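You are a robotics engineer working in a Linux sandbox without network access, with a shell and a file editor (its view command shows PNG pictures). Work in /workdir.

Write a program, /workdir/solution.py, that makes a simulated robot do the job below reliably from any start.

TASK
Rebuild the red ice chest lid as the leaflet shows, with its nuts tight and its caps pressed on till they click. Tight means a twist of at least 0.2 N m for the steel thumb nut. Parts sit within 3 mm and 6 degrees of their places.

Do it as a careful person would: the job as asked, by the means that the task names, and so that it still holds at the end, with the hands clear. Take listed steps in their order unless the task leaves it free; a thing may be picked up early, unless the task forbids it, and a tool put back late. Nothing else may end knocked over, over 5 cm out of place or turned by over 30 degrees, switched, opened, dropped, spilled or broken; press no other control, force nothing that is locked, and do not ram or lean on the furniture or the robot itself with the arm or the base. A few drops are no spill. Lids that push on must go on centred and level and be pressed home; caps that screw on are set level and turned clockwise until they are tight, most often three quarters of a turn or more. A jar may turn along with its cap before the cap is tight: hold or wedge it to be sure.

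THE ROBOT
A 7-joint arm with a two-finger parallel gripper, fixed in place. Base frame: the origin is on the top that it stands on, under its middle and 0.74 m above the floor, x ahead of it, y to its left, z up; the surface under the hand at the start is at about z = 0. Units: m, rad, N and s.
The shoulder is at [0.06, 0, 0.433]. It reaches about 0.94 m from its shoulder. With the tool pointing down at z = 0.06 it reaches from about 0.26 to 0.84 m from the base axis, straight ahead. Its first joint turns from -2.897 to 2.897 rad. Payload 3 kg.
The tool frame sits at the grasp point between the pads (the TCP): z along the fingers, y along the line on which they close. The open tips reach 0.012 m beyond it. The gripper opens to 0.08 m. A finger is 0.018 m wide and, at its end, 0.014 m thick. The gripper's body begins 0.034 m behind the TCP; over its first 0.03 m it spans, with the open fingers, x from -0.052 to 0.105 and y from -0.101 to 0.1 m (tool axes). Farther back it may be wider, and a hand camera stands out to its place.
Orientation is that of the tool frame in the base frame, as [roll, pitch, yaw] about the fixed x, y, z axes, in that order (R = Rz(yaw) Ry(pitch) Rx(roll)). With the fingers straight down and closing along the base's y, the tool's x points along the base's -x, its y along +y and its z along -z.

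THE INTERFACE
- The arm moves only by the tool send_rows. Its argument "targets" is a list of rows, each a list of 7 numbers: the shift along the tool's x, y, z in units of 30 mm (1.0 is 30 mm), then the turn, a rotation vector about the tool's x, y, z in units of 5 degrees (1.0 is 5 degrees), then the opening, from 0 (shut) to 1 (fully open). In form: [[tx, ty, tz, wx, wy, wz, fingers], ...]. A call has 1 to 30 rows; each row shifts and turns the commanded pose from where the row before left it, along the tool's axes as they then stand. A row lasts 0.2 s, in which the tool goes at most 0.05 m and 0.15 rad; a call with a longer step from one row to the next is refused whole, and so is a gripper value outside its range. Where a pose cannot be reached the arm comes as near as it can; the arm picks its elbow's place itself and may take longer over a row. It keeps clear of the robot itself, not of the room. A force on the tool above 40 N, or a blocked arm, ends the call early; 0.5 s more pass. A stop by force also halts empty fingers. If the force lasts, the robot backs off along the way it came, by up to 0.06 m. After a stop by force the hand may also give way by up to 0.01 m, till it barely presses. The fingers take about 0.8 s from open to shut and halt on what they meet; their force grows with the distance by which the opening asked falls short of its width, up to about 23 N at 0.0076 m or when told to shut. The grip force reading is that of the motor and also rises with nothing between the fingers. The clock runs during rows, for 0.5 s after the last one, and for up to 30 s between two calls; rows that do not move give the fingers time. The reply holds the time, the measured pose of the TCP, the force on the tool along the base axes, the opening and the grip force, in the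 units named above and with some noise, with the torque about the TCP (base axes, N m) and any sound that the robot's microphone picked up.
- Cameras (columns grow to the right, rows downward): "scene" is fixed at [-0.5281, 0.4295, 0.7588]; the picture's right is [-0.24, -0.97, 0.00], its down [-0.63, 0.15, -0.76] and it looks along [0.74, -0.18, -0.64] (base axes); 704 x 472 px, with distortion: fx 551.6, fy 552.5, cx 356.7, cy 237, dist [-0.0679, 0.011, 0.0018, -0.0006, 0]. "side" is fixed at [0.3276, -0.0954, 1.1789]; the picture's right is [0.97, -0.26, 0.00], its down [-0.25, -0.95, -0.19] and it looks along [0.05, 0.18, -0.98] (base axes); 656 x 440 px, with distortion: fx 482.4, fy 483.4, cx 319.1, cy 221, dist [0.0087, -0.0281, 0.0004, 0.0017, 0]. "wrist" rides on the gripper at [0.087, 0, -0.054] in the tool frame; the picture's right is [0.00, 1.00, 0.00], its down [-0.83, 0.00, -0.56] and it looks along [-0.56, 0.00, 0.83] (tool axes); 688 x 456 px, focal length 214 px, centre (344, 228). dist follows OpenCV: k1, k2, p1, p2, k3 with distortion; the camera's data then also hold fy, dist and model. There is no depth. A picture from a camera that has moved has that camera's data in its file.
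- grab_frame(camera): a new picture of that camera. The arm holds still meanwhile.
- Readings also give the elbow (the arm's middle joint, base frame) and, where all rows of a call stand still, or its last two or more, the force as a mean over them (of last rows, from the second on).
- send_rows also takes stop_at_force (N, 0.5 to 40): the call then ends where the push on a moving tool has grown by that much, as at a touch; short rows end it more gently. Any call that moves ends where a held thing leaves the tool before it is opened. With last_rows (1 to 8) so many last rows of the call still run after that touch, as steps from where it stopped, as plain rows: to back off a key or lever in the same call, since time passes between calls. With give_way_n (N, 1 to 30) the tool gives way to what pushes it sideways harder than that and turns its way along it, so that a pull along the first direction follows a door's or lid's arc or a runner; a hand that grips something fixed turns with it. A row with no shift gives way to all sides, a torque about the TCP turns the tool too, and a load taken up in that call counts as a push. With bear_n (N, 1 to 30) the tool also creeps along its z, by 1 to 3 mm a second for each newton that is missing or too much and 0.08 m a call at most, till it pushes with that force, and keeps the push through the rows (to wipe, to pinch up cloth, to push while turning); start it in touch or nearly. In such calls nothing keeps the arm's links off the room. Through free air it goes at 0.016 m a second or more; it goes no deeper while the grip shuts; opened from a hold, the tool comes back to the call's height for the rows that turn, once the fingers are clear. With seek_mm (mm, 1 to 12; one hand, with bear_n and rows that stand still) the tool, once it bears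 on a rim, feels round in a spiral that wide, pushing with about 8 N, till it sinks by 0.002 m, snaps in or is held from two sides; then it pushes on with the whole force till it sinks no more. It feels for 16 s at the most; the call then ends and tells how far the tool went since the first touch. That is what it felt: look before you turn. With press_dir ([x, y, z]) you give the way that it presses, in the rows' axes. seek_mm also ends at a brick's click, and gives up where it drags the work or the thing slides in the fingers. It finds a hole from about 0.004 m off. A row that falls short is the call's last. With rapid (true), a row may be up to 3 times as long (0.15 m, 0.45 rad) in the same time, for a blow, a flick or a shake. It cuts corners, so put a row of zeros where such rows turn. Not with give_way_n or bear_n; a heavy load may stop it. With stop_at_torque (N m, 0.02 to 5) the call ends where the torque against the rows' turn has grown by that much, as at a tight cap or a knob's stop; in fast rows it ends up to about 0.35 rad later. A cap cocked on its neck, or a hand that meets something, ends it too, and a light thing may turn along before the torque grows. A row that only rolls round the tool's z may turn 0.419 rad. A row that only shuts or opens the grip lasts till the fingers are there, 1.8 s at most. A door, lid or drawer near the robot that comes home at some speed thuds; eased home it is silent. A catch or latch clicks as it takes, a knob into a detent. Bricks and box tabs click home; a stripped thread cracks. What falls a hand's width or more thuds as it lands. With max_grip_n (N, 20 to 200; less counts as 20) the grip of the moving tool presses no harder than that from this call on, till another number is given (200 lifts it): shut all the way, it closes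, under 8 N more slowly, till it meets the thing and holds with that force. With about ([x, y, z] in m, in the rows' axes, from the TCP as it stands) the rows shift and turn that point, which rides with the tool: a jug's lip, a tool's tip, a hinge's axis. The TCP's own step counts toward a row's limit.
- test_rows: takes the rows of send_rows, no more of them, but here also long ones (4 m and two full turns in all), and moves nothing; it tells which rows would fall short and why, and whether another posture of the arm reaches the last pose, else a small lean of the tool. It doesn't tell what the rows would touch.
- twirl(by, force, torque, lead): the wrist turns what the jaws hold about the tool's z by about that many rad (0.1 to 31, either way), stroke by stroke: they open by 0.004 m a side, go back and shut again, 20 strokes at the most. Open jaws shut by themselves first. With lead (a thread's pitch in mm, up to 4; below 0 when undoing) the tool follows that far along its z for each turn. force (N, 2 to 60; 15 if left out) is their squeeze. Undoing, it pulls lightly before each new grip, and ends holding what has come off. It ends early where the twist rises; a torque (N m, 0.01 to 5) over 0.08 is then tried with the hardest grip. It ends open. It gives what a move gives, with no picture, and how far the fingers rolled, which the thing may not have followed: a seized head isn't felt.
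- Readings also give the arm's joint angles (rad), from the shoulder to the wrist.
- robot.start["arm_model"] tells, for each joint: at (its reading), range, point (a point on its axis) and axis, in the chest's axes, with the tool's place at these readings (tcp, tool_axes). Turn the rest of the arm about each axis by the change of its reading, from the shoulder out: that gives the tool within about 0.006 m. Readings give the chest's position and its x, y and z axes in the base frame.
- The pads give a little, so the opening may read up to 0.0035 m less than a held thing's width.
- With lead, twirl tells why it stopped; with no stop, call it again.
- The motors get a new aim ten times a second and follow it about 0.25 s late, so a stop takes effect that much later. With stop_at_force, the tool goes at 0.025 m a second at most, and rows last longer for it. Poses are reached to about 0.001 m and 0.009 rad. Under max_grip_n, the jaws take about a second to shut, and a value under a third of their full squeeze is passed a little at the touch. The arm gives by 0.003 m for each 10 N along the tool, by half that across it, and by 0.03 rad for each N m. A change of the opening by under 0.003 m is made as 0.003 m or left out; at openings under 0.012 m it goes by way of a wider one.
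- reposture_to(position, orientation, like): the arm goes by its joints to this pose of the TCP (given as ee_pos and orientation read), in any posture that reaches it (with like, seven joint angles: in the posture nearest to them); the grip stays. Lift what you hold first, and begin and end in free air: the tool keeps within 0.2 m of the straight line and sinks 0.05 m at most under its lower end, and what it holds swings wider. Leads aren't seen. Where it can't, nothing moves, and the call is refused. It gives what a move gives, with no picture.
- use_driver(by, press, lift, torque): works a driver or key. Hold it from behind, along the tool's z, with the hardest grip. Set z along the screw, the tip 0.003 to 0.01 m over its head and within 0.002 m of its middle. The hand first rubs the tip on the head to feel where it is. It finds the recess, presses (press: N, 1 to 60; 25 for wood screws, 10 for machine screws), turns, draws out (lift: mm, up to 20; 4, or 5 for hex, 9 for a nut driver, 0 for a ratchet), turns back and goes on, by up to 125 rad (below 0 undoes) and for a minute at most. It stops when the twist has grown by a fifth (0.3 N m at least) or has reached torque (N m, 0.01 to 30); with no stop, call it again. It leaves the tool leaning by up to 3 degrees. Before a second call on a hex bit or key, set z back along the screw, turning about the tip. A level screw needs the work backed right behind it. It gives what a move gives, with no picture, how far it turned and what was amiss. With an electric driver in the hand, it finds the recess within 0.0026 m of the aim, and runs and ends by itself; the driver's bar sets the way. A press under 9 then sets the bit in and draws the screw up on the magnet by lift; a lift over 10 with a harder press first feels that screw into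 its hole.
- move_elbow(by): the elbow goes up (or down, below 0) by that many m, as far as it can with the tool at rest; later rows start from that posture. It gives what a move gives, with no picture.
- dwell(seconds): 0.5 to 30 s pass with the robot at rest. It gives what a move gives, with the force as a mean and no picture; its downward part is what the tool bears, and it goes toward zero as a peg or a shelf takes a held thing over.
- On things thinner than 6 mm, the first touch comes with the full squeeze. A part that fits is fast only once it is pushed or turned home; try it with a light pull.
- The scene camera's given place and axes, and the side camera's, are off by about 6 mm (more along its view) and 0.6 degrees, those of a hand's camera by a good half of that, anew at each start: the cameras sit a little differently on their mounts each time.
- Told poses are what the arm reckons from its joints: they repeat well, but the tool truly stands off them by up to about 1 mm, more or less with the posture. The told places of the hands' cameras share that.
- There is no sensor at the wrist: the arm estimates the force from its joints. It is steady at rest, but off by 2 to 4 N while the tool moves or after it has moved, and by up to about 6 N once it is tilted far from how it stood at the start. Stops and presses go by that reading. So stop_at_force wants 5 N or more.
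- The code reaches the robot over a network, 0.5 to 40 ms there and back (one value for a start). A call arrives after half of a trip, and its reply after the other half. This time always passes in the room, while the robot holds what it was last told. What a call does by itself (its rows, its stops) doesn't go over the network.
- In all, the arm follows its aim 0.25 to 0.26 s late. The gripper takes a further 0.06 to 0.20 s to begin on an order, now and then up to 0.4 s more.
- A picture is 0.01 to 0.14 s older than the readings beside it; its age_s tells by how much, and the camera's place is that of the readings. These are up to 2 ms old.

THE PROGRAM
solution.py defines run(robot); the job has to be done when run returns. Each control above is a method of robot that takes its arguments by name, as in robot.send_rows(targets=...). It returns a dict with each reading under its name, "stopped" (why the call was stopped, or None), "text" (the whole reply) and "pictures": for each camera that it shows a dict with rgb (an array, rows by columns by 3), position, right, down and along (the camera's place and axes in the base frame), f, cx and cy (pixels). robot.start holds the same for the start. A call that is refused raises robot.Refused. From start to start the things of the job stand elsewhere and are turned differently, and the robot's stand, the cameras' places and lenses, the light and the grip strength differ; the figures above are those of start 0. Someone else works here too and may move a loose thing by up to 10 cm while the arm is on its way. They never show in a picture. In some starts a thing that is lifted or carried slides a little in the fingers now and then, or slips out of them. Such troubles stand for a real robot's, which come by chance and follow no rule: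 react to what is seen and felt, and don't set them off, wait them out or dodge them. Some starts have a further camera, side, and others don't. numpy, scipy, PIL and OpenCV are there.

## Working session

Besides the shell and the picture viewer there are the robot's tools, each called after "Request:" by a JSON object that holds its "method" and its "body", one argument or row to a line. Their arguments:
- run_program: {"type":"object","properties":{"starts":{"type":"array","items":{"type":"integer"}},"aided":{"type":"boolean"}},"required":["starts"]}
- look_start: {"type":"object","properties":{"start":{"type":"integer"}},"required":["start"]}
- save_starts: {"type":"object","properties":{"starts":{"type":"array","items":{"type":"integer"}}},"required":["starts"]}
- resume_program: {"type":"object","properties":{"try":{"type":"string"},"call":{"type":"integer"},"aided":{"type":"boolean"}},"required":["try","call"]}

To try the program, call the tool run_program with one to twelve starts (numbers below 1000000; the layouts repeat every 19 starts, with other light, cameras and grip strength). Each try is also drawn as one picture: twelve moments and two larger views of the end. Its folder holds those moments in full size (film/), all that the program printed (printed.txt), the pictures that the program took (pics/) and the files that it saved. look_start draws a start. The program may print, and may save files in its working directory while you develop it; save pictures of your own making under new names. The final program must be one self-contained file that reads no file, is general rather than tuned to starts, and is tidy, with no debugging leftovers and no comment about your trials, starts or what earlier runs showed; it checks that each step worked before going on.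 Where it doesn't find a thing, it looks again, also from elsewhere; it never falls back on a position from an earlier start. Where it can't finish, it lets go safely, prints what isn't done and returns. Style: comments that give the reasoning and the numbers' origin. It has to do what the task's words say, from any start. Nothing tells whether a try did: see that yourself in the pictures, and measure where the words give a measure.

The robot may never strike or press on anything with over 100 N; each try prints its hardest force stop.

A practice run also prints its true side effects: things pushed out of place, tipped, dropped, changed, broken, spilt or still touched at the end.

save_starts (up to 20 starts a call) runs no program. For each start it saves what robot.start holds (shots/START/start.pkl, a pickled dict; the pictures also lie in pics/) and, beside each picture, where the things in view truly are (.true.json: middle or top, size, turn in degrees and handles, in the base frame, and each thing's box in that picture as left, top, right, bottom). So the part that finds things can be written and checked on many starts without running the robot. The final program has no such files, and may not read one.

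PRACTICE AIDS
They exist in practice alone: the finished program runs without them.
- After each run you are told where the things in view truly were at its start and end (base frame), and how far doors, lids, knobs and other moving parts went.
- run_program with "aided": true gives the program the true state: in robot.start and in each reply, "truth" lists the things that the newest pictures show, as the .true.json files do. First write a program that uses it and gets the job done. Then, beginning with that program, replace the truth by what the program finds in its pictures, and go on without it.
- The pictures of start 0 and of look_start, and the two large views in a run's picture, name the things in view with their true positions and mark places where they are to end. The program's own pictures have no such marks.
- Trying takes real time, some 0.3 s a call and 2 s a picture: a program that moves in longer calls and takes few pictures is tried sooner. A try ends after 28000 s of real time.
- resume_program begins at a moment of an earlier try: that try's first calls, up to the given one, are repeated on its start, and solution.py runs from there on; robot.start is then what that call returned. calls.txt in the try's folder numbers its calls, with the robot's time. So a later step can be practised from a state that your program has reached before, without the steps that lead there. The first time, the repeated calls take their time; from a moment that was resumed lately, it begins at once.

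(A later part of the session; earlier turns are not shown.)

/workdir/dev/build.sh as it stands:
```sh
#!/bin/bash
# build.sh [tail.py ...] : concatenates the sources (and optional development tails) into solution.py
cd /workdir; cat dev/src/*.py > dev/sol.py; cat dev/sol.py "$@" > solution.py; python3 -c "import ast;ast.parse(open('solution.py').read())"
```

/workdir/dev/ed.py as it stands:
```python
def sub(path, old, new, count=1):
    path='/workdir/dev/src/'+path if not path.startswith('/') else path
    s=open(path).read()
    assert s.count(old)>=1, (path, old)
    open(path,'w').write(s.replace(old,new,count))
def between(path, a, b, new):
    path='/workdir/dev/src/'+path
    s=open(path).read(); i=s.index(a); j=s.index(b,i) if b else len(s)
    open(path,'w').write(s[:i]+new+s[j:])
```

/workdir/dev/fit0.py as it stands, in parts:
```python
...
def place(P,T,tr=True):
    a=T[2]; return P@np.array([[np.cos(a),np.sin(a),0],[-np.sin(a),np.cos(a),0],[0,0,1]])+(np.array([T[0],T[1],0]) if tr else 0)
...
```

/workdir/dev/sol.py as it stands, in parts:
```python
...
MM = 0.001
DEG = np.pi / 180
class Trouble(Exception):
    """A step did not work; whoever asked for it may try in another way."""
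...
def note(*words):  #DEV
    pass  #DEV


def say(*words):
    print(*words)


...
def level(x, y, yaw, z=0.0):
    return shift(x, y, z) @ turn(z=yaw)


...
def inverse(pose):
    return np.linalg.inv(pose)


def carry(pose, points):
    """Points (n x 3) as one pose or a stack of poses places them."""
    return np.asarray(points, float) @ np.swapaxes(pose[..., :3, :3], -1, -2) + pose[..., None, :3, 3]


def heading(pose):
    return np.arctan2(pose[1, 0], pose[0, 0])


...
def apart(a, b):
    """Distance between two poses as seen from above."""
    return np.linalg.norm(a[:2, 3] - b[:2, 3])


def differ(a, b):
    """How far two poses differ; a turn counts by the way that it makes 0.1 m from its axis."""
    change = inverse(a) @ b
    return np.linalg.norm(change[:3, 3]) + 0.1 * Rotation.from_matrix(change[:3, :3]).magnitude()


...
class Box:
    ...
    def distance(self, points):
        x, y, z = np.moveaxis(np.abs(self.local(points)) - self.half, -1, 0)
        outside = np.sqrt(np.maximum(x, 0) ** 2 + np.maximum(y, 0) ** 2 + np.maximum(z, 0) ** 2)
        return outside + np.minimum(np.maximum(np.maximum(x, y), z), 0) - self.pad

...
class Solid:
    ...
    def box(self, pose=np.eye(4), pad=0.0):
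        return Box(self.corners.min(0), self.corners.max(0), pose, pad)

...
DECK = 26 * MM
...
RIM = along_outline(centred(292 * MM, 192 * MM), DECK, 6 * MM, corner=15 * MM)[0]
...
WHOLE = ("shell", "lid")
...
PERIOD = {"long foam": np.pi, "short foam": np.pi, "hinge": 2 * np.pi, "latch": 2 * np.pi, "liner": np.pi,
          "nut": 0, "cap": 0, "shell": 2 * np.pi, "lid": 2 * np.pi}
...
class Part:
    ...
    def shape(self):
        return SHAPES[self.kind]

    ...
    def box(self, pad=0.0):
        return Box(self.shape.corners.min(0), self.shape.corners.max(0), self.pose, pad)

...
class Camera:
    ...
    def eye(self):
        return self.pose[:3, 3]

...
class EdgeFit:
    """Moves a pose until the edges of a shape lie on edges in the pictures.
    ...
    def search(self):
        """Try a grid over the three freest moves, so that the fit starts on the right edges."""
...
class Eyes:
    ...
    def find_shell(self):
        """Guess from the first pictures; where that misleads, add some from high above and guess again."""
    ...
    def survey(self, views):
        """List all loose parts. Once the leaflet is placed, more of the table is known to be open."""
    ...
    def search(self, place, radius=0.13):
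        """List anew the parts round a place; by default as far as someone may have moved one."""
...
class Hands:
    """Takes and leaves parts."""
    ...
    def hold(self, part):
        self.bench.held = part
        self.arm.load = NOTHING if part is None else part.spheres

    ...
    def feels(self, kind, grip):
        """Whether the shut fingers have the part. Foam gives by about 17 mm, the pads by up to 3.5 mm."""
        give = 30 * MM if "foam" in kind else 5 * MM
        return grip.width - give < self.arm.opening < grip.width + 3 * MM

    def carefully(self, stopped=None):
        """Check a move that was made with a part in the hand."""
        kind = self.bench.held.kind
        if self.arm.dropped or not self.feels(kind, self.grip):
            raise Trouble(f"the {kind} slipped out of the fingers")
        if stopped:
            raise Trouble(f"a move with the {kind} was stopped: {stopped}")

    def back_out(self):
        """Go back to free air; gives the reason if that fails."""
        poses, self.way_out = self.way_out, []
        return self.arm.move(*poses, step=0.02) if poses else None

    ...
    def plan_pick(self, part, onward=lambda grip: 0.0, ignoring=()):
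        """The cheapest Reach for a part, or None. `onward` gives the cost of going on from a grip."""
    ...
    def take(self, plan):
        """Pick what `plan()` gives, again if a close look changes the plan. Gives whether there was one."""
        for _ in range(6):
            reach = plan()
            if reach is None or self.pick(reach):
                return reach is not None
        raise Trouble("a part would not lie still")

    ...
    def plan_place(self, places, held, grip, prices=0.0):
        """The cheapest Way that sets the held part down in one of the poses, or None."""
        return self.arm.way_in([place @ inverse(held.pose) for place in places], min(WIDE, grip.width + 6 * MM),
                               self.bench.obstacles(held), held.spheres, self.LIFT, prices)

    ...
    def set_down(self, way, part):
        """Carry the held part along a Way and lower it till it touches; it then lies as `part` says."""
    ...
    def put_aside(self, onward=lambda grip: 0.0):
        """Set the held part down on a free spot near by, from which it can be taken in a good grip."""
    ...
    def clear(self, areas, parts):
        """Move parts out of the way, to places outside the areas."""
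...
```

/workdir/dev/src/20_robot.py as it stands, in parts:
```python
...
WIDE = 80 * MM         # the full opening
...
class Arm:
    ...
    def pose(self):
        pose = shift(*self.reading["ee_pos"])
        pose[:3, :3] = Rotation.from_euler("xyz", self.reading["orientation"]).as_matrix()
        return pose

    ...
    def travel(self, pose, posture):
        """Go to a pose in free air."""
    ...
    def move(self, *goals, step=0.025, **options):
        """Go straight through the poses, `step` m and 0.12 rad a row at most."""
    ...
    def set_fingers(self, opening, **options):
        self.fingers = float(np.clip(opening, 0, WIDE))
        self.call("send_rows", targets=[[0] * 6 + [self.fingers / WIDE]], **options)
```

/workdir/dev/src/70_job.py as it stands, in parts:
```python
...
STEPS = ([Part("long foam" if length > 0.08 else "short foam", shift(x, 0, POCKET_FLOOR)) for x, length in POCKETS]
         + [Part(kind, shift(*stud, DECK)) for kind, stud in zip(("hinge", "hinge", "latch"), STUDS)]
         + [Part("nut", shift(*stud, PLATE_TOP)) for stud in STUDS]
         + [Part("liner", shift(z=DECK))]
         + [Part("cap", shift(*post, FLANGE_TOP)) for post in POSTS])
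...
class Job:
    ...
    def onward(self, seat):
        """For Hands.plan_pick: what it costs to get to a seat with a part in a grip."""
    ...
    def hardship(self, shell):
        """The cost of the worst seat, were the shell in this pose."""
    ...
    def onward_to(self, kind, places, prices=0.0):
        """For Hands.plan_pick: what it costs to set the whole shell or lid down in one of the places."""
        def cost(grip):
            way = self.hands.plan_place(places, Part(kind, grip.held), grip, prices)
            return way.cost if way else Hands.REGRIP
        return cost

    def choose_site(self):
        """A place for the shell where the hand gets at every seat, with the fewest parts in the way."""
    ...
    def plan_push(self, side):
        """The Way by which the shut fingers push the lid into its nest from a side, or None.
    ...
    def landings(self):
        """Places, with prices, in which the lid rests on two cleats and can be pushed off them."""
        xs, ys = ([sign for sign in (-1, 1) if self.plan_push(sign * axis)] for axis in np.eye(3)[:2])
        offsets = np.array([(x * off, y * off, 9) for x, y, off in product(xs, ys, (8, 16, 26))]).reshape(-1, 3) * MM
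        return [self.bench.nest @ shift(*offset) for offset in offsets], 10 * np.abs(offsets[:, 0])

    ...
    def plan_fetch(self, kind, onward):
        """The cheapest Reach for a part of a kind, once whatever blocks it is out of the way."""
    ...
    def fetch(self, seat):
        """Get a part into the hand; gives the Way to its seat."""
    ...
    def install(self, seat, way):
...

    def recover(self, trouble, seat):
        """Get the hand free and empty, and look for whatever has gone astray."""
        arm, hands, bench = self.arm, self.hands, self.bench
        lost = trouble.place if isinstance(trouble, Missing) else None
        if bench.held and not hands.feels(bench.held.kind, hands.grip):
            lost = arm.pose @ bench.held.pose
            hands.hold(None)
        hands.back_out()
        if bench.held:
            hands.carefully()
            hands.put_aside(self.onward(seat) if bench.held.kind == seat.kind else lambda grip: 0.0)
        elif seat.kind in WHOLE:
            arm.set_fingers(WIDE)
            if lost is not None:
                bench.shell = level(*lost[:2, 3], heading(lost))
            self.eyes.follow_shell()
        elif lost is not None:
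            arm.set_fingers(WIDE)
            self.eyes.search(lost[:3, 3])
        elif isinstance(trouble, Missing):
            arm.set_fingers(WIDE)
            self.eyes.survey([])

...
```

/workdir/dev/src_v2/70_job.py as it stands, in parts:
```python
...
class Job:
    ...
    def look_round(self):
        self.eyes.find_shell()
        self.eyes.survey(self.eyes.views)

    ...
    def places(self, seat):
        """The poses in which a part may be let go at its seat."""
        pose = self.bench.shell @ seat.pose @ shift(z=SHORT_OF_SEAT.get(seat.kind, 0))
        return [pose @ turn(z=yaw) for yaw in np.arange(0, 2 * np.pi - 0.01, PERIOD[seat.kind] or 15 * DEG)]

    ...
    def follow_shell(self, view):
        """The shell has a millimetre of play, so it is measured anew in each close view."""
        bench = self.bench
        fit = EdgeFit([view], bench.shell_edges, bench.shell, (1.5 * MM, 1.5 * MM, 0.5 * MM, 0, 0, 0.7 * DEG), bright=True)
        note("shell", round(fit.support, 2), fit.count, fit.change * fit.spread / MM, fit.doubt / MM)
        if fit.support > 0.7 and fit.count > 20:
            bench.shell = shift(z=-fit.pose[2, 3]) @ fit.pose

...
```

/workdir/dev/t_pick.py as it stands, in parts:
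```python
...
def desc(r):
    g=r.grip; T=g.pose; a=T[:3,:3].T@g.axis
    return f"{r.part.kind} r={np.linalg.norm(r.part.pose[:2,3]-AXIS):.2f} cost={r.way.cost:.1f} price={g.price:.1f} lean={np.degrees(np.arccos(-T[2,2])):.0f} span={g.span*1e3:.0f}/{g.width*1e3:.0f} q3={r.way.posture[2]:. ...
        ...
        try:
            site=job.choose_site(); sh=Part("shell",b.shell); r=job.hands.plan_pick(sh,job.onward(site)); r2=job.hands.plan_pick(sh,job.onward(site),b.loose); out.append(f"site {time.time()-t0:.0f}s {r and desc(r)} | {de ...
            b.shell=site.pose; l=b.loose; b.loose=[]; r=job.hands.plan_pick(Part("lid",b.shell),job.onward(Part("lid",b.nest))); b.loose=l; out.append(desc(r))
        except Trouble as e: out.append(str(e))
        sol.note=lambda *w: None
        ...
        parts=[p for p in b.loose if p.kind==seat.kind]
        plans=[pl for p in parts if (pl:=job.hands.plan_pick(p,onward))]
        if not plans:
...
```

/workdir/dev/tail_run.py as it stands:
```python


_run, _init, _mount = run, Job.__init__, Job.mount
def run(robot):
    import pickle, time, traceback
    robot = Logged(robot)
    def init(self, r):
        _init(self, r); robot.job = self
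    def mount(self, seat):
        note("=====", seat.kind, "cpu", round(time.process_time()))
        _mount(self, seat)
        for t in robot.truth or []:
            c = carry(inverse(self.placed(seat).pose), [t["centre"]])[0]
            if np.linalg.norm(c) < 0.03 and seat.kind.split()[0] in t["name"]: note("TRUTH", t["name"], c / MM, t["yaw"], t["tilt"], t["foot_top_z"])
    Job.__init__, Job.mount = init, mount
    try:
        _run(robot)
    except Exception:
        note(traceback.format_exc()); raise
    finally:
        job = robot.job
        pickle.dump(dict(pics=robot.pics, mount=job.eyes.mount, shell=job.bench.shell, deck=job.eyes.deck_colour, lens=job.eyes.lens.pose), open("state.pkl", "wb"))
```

View /workdir/start0/pics/000_scene.png

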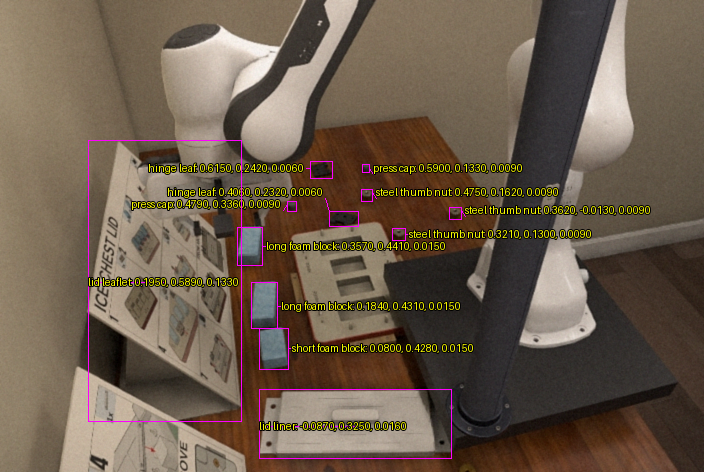

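```bash
cd /workdir/dev; cat > /tmp/e1.py <<'EOF'
from ed import *
between('70_job.py','    def recover(',None,'''    # -- moving the whole --

    def move_whole(self, kind, places, prices=0.0):
        """Carry the shell or the lid to the handiest of the places; gives that place."""
        hands = self.hands
        hands.take(lambda: self.plan_fetch(kind, self.onward_to(kind, places, prices)))
        way = hands.plan_place(places, self.bench.held, hands.grip, prices)
        if way is None:
            raise Trouble(f"the {kind}'s place is out of reach")
        hands.set_down(way, Part(kind, places[way.choice]))
        return places[way.choice]

    def push_home(self, landing):
        """Push the lid off the two cleats that it has landed on, and see that it lies in its nest."""
        arm, hands, bench = self.arm, self.hands, self.bench
        offset = (inverse(bench.nest) @ landing)[:3, 3]
        arm.set_fingers(0)
        for axis in (1, 0):
            way = self.plan_push(np.sign(offset) * np.eye(3)[axis])
            if way is None:
                raise Trouble("the lid cannot be pushed into its nest")
            arm.travel(way.poses[0], way.posture)
            hands.way_out = list(way.poses[-2::-1])
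            if arm.move(way.poses[1], stop_at_force=10):
                raise Trouble("the fingers did not get down beside the lid")
            arm.move(way.poses[2], step=0.004, stop_at_force=18)
            hands.back_out()
        arm.set_fingers(WIDE)
        views = self.eyes.look_round((*bench.nest[:2, 3], DECK), carry(bench.nest, RIM[::4, 0]), (0.17, 0.17))
        fit = EdgeFit(views, bench.shell_edges, bench.nest, (3 * MM, 3 * MM, 6 * MM, 3 * DEG, 2 * DEG, 1 * DEG), bright=True)
        note("home", round(fit.support, 2), fit.count, fit.change * fit.spread / MM)
        if fit.support < 0.6 or differ(fit.pose, bench.nest) > 5 * MM:
            raise Trouble("the lid does not lie in its nest")
        bench.shell = bench.nest

    # -- the job as a whole --

    def recover(self, trouble):
        """Get the hand free and empty, and look for whatever has gone astray."""
        arm, hands, bench = self.arm, self.hands, self.bench
        held, lost = bench.held, trouble.place if isinstance(trouble, Missing) else None
        if held and not hands.feels(held.kind, hands.grip):
            lost = arm.pose @ held.pose
            hands.hold(None)
        hands.back_out()
        if bench.held:
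            hands.carefully()
            seat = next((seat for seat in STEPS if seat.kind == held.kind and seat not in bench.mounted), None)
            hands.put_aside(self.onward(seat) if seat else lambda grip: 0.0)
        elif held and held.kind in WHOLE:
            arm.set_fingers(WIDE)
            bench.shell = level(*lost[:2, 3], heading(lost))
            self.eyes.follow_shell()
        elif lost is not None:
            arm.set_fingers(WIDE)
            self.eyes.search(lost[:3, 3])
        elif isinstance(trouble, Missing):
            arm.set_fingers(WIDE)
            self.eyes.survey([])

    def persist(self, step, tries=10):
        """Do a step, and after any trouble tidy up and try again."""
        trouble = None
        for _ in range(tries):
            try:
                if trouble:
                    self.recover(trouble)
                return step()
            except Trouble as caught:
                trouble = caught
                say(f"{trouble}; trying again")
        raise trouble

    def mount(self, seat):
        self.persist(lambda: self.install(seat, self.fetch(seat)))

    def endangered(self):
        """The small parts that the hand could hardly get at once the lid has grown."""
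        bench = self.bench
        near = [part for part in bench.loose if not PERIOD[part.kind] and apart(part.pose, bench.shell) < 0.25]
        bench.mounted = STEPS
        reaches = [self.hands.plan_pick(part, ignoring=bench.loose) for part in near]
        bench.mounted = []
        return [part for part, reach in zip(near, reaches) if reach is None or reach.way.cost > 3]

    def rebuild(self):
        """Follow the leaflet. Where the robot's stand overhangs the nest, the work is done beside it."""
        bench, hands = self.bench, self.hands
        self.eyes.find_shell()
        self.eyes.survey(self.eyes.views)
        bench.reserved.append(Part("lid", bench.nest).box(0.04))
        cramped = self.hardship(bench.nest) >= Hands.REGRIP
        if cramped:
            site = self.choose_site()
            area = Part("lid", site).box(0.015)
            bench.reserved.append(area)
            self.persist(lambda: hands.clear([], [part for part in bench.loose
                                                  if area.distance(part.pose[:3, 3]) < part.shape.radius]))
            self.persist(lambda: self.move_whole("shell", [site]))
            self.persist(self.eyes.follow_shell)
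        self.persist(lambda: hands.clear([], self.endangered()))
        for seat in STEPS:
            self.mount(seat)
        if cramped:
            landing = self.persist(lambda: self.move_whole("lid", *self.landings()))
            self.persist(lambda: self.push_home(landing), 4)

''')
EOF
python3 /tmp/e1.py; bash build.sh; cat t_lay.py; python3 - <<'EOF'
s=open('/workdir/dev/t_pick.py').read()
i=s.index("            site=job.choose_site()"); j=s.index("        except Trouble as e")
s=s[:i]+'''            site=job.choose_site(); sh=Part("shell",b.shell); on=job.onward_to("shell",[site]); r=job.hands.plan_pick(sh,on); r2=job.hands.plan_pick(sh,on,b.loose); out.append(f"site {time.time()-t0:.0f}s {r and desc(r)} | {desc(r2)} lift {carry(inverse(b.shell),r2.lift.poses[:,:3,3]).round(3).tolist()}")
            area=Part("lid",site).box(0.015); out.append("clear "+str([p.kind for p in b.loose if area.distance(p.pose[:3,3])<p.shape.radius]))
            b.loose=[p for p in b.loose if area.distance(p.pose[:3,3])>=p.shape.radius]
            b.shell=site; l=b.loose; b.loose=[]; L=job.landings(); out.append(str([((inverse(b.nest)@x)[:2,3]*1e3).round().tolist() for x in L[0]])); r=job.hands.plan_pick(Part("lid",b.shell),job.onward_to("lid",*L)); out.append(desc(r))
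            w=job.hands.plan_place(L[0],Part("lid",r.grip.held),r.grip,L[1]); out.append(f"landing {((inverse(b.nest)@L[0][w.choice])[:2,3]*1e3).round()} way {carry(inverse(b.nest),w.poses[:,:3,3]).round(3).tolist()}"); b.loose=l
'''+s[j:]
s=s.replace("        plans=[pl for","        if not parts: b.mounted.append(seat); continue\n        plans=[pl for")
open('/workdir/dev/t_pick.py','w').write(s)
EOF
(OMP_NUM_THREADS=1 timeout 560 python3 t_pick.py 3 5 > /tmp/p1.txt 2>&1 & OMP_NUM_THREADS=1 timeout 560 python3 t_pick.py 6 7 > /tmp/p2.txt 2>&1; wait); cat /tmp/p1.txt /tmp/p2.txt
```

```text
from data import *
import json
LAY={0:(0.21,0.26,0),1:(0.39,-0.26,180),2:(0.438,-0.071,-45),8:(0.403,-0.035,-45),10:(0.26,-0.31,-90),18:(0.26,-0.26,-90),3:(0.01,0.26,0),5:(0.19,0.177,-45),6:(0.26,0.09,-90),7:(0.26,-0.01,-90)}
for a,bs in {0:(9,12,16),1:(4,),2:(11,13,14,15),10:(17,)}.items():
    for b in bs: LAY[b]=LAY[a]
def things(n):
    T={}
    for f in glob.glob(f'/workdir/shots/{n}/pics/*.true.json'):
        d=json.load(open(f))
        for t in (d if isinstance(d,list) else d['things']): T[(t['name'],tuple(t['centre']))]=t
    return list(T.values())
if __name__=='__main__':
    ims=[]
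    for n in range(19):
        S=level(*LAY[n][:2],LAY[n][2]*DEG); im=np.full((330,440,3),255,np.uint8)
        def px(P): 
            q=carry(inverse(S),P); return np.c_[(q[:,0]+0.47)*400,(0.45-q[:,1])*400].astype(np.int32)
        def poly(box,c,t=1): cv2.polylines(im,[cv2.convexHull(px(box.corners()))],True,c,t)
        poly(PLATE,(0,0,0),2); poly(Box(SHELL_SIZE*(-1,-1,0),SHELL_SIZE,S),(0,0,200),2); poly(Box((-0.39,-0.375,0),(0.62,0.43,0),S),(150,150,150))
        for r in (0.2,0.77): cv2.circle(im,tuple(px([(0.06,0,0)])[0].tolist()),int(r*400),(0,160,0))
        names=[]
        for t in things(n):
            s=np.array(t['size'])/2; c={'long foam block':(255,120,0),'short foam block':(255,200,0),'steel thumb nut':(0,150,255),'press cap':(200,0,200)}.get(t['name'],(60,60,60))
            if t['name'] not in KIND and t['name'] not in('lid shell','lid leaflet'): names.append((t['name'],carry(inverse(S),[t['centre']])[0,:2].round(2).tolist())); c=(0,0,255)
            poly(Box(-s,s,level(*t['centre'][:2],t['yaw']*DEG)),c,2 if t['name'] in KIND else 1)
        print(n,sum(t['name'] in KIND for t in things(n)),names)
        cv2.putText(im,str(n),(5,25),0,0.9,(0,0,0),2); ims.append(im)
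    ims.append(ims[0]*0+255)
    cv2.imwrite('/tmp/lay.png',np.vstack([np.hstack(ims[i:i+4]) for i in range(0,20,4)]))
3
     hardship 8.0 1s
     site [ 0.42 -0.05] -90.00000000000001
     site 9s None | shell r=0.26 cost=10.2 price=1.9 lean=15 span=16/16 q3=0.1 q5=0.0 q6=0.2 lift [[0.04, 0.079, 0.074], [0.04, 0.079, 0.046], [0.0, 0.01, 0.046], [0.0, 0.01, 0.024]]
     clear ['hinge', 'hinge', 'cap', 'cap']
     [[8.0, 8.0], [16.0, 16.0], [26.0, 26.0]]
     lid r=0.42 cost=2.2 price=0.5 lean=0 span=70/70 q3=0.0 q5=0.0 q6=0.2
     landing [8. 8.] way [[-0.032, 0.077, 0.113], [-0.032, 0.077, 0.068], [0.008, 0.008, 0.068], [0.008, 0.008, 0.063]]
     liner r=0.40 cost=5.4 price=2.6 lean=43 span=17/17 q3=0.8 q5=-0.2 q6=0.9 0s
5
     hardship 8.0 1s
     site [0.42 0.16] 89.99999999999999
     site 10s None | shell r=0.22 cost=4.3 price=1.8 lean=30 span=16/16 q3=0.1 q5=0.1 q6=0.5 lift [[0.034, 0.126, 0.075], [0.034, 0.126, 0.047], [0.0, 0.0, 0.047], [0.0, 0.0, 0.025]]
     clear ['nut', 'cap']
     [[-8.0, 8.0], [-16.0, 16.0], [-26.0, 26.0], [8.0, 8.0], [16.0, 16.0], [26.0, 26.0]]
     lid r=0.54 cost=2.1 price=0.5 lean=0 span=70/70 q3=-0.0 q5=-0.0 q6=0.4
     landing [26. 26.] way [[0.005, 0.103, 0.113], [0.005, 0.103, 0.068], [0.026, 0.026, 0.068], [0.026, 0.026, 0.063]]
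     !!long foam@[0.08 0.19] r=0.41 ignoring: None drag: [ 0.06 -0.1   0.  ] 2s
     nut r=0.12 cost=10.8 price=2.1 lean=43 span=24/24 q3=-0.1 q5=-0.1 q6=0.6 1s
6
     hardship 8.0 3s
     site [ 0.45 -0.11] -90.00000000000001
     site 8s shell r=0.22 cost=1.3 price=0.0 lean=0 span=16/16 q3=0.1 q5=-2.3 q6=0.1 | shell r=0.22 cost=1.3 price=0.0 lean=0 span=16/16 q3=0.1 q5=-2.3 q6=0.1 lift [[0.0, 0.0, 0.072], [0.0, 0.0, 0.022]]
     clear ['hinge', 'nut', 'cap']
     [[-8.0, 8.0], [-16.0, 16.0], [-26.0, 26.0], [8.0, 8.0], [16.0, 16.0], [26.0, 26.0]]
     lid r=0.37 cost=1.2 price=0.0 lean=0 span=17/17 q3=0.0 q5=0.0 q6=0.1
     landing [-16.  16.] way [[-0.016, 0.016, 0.113], [-0.016, 0.016, 0.063]]
     nut r=0.18 cost=10.2 price=2.1 lean=43 span=24/24 q3=-0.0 q5=-0.0 q6=0.8 1s
7
     hardship 8.0 2s
     site [ 0.39 -0.17] -90.00000000000001
     site 9s shell r=0.20 cost=1.2 price=0.0 lean=0 span=16/16 q3=0.1 q5=-2.4 q6=0.1 | shell r=0.20 cost=1.2 price=0.0 lean=0 span=16/16 q3=0.1 q5=-2.4 q6=0.1 lift [[0.0, 0.0, 0.072], [0.0, 0.0, 0.022]]
     clear ['nut', 'nut', 'cap']
     [[-8.0, 8.0], [-16.0, 16.0], [-26.0, 26.0], [8.0, 8.0], [16.0, 16.0], [26.0, 26.0]]
     lid r=0.40 cost=1.2 price=0.0 lean=0 span=17/17 q3=-0.0 q5=0.0 q6=0.1
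     landing [16. 16.] way [[0.016, 0.016, 0.113], [0.016, 0.016, 0.063]]
     cap r=0.16 cost=3.1 price=2.1 lean=43 span=18/18 q3=-0.1 q5=-0.1 q6=0.7 1sTraceback (most recent call last):
  File "/tmp/e1.py", line 1, in <module>
    from ed import *
ModuleNotFoundError: No module named 'ed'
```

```bash
cd /workdir/dev; python3 - < /tmp/e1.py; bash build.sh dev/tail_log.py dev/tail_run.py 2>&1; python3 -m pyflakes sol.py 2>/dev/null; grep -n "def recover" -A3 /workdir/solution.py; cat ln.sh lg.sh
```

```text
2271:    def recover(self, trouble):
2272-        """Get the hand free and empty, and look for whatever has gone astray."""
2273-        arm, hands, bench = self.arm, self.hands, self.bench
2274-        held, lost = bench.held, trouble.place if isinstance(trouble, Missing) else None
#!/bin/bash
# ln.sh run from to : shows lines from..to of a log
sed -n "$2,$3p" /workdir/runs/$1/log.txt | python3 -c "
import sys,re
for l in sys.stdin:
    l=re.sub(r'-?\d+\.\d{5,}(e-\d+)?', lambda m: '%.3f'%float(m.group()), l.rstrip())
    l=l.replace(\"the commanded pose now lies on the row's line, as far along as the tool got\",'').replace('the force on the tool changed by as much as was asked','FORCE').replace('the commanded pose is now the measured one','').replace('send_rows','rows').replace('reposture_to','repo').replace(', ',',').replace('-0.0,','0,').replace('0.0,','0,')
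    print(l[:${4:-230}])
"
#!/bin/bash
# lg.sh run from to : shows calls from..to of a log
python3 - "$@" <<'P'
import sys,re
run,a,b=sys.argv[1],int(sys.argv[2]),int(sys.argv[3]); n=0
for l in open(f'/workdir/runs/{run}/log.txt'):
    m=re.match(r'(\d+) ',l)
    if m: n=int(m.group(1))
    if a<=n<=b:
        l=re.sub(r'-?\d+\.\d{5,}(e-\d+)?', lambda m: '%.3f'%float(m.group()), l.rstrip())
        l=l.replace("the commanded pose now lies on the row's line, as far along as the tool got","").replace("the force on the tool changed by as much as was asked","FORCE").replace("the commanded pose is now the measured one","").replace("send_rows","rows").replace("reposture_to","repo").replace(", ",",")
        print(l[:260])
P
```

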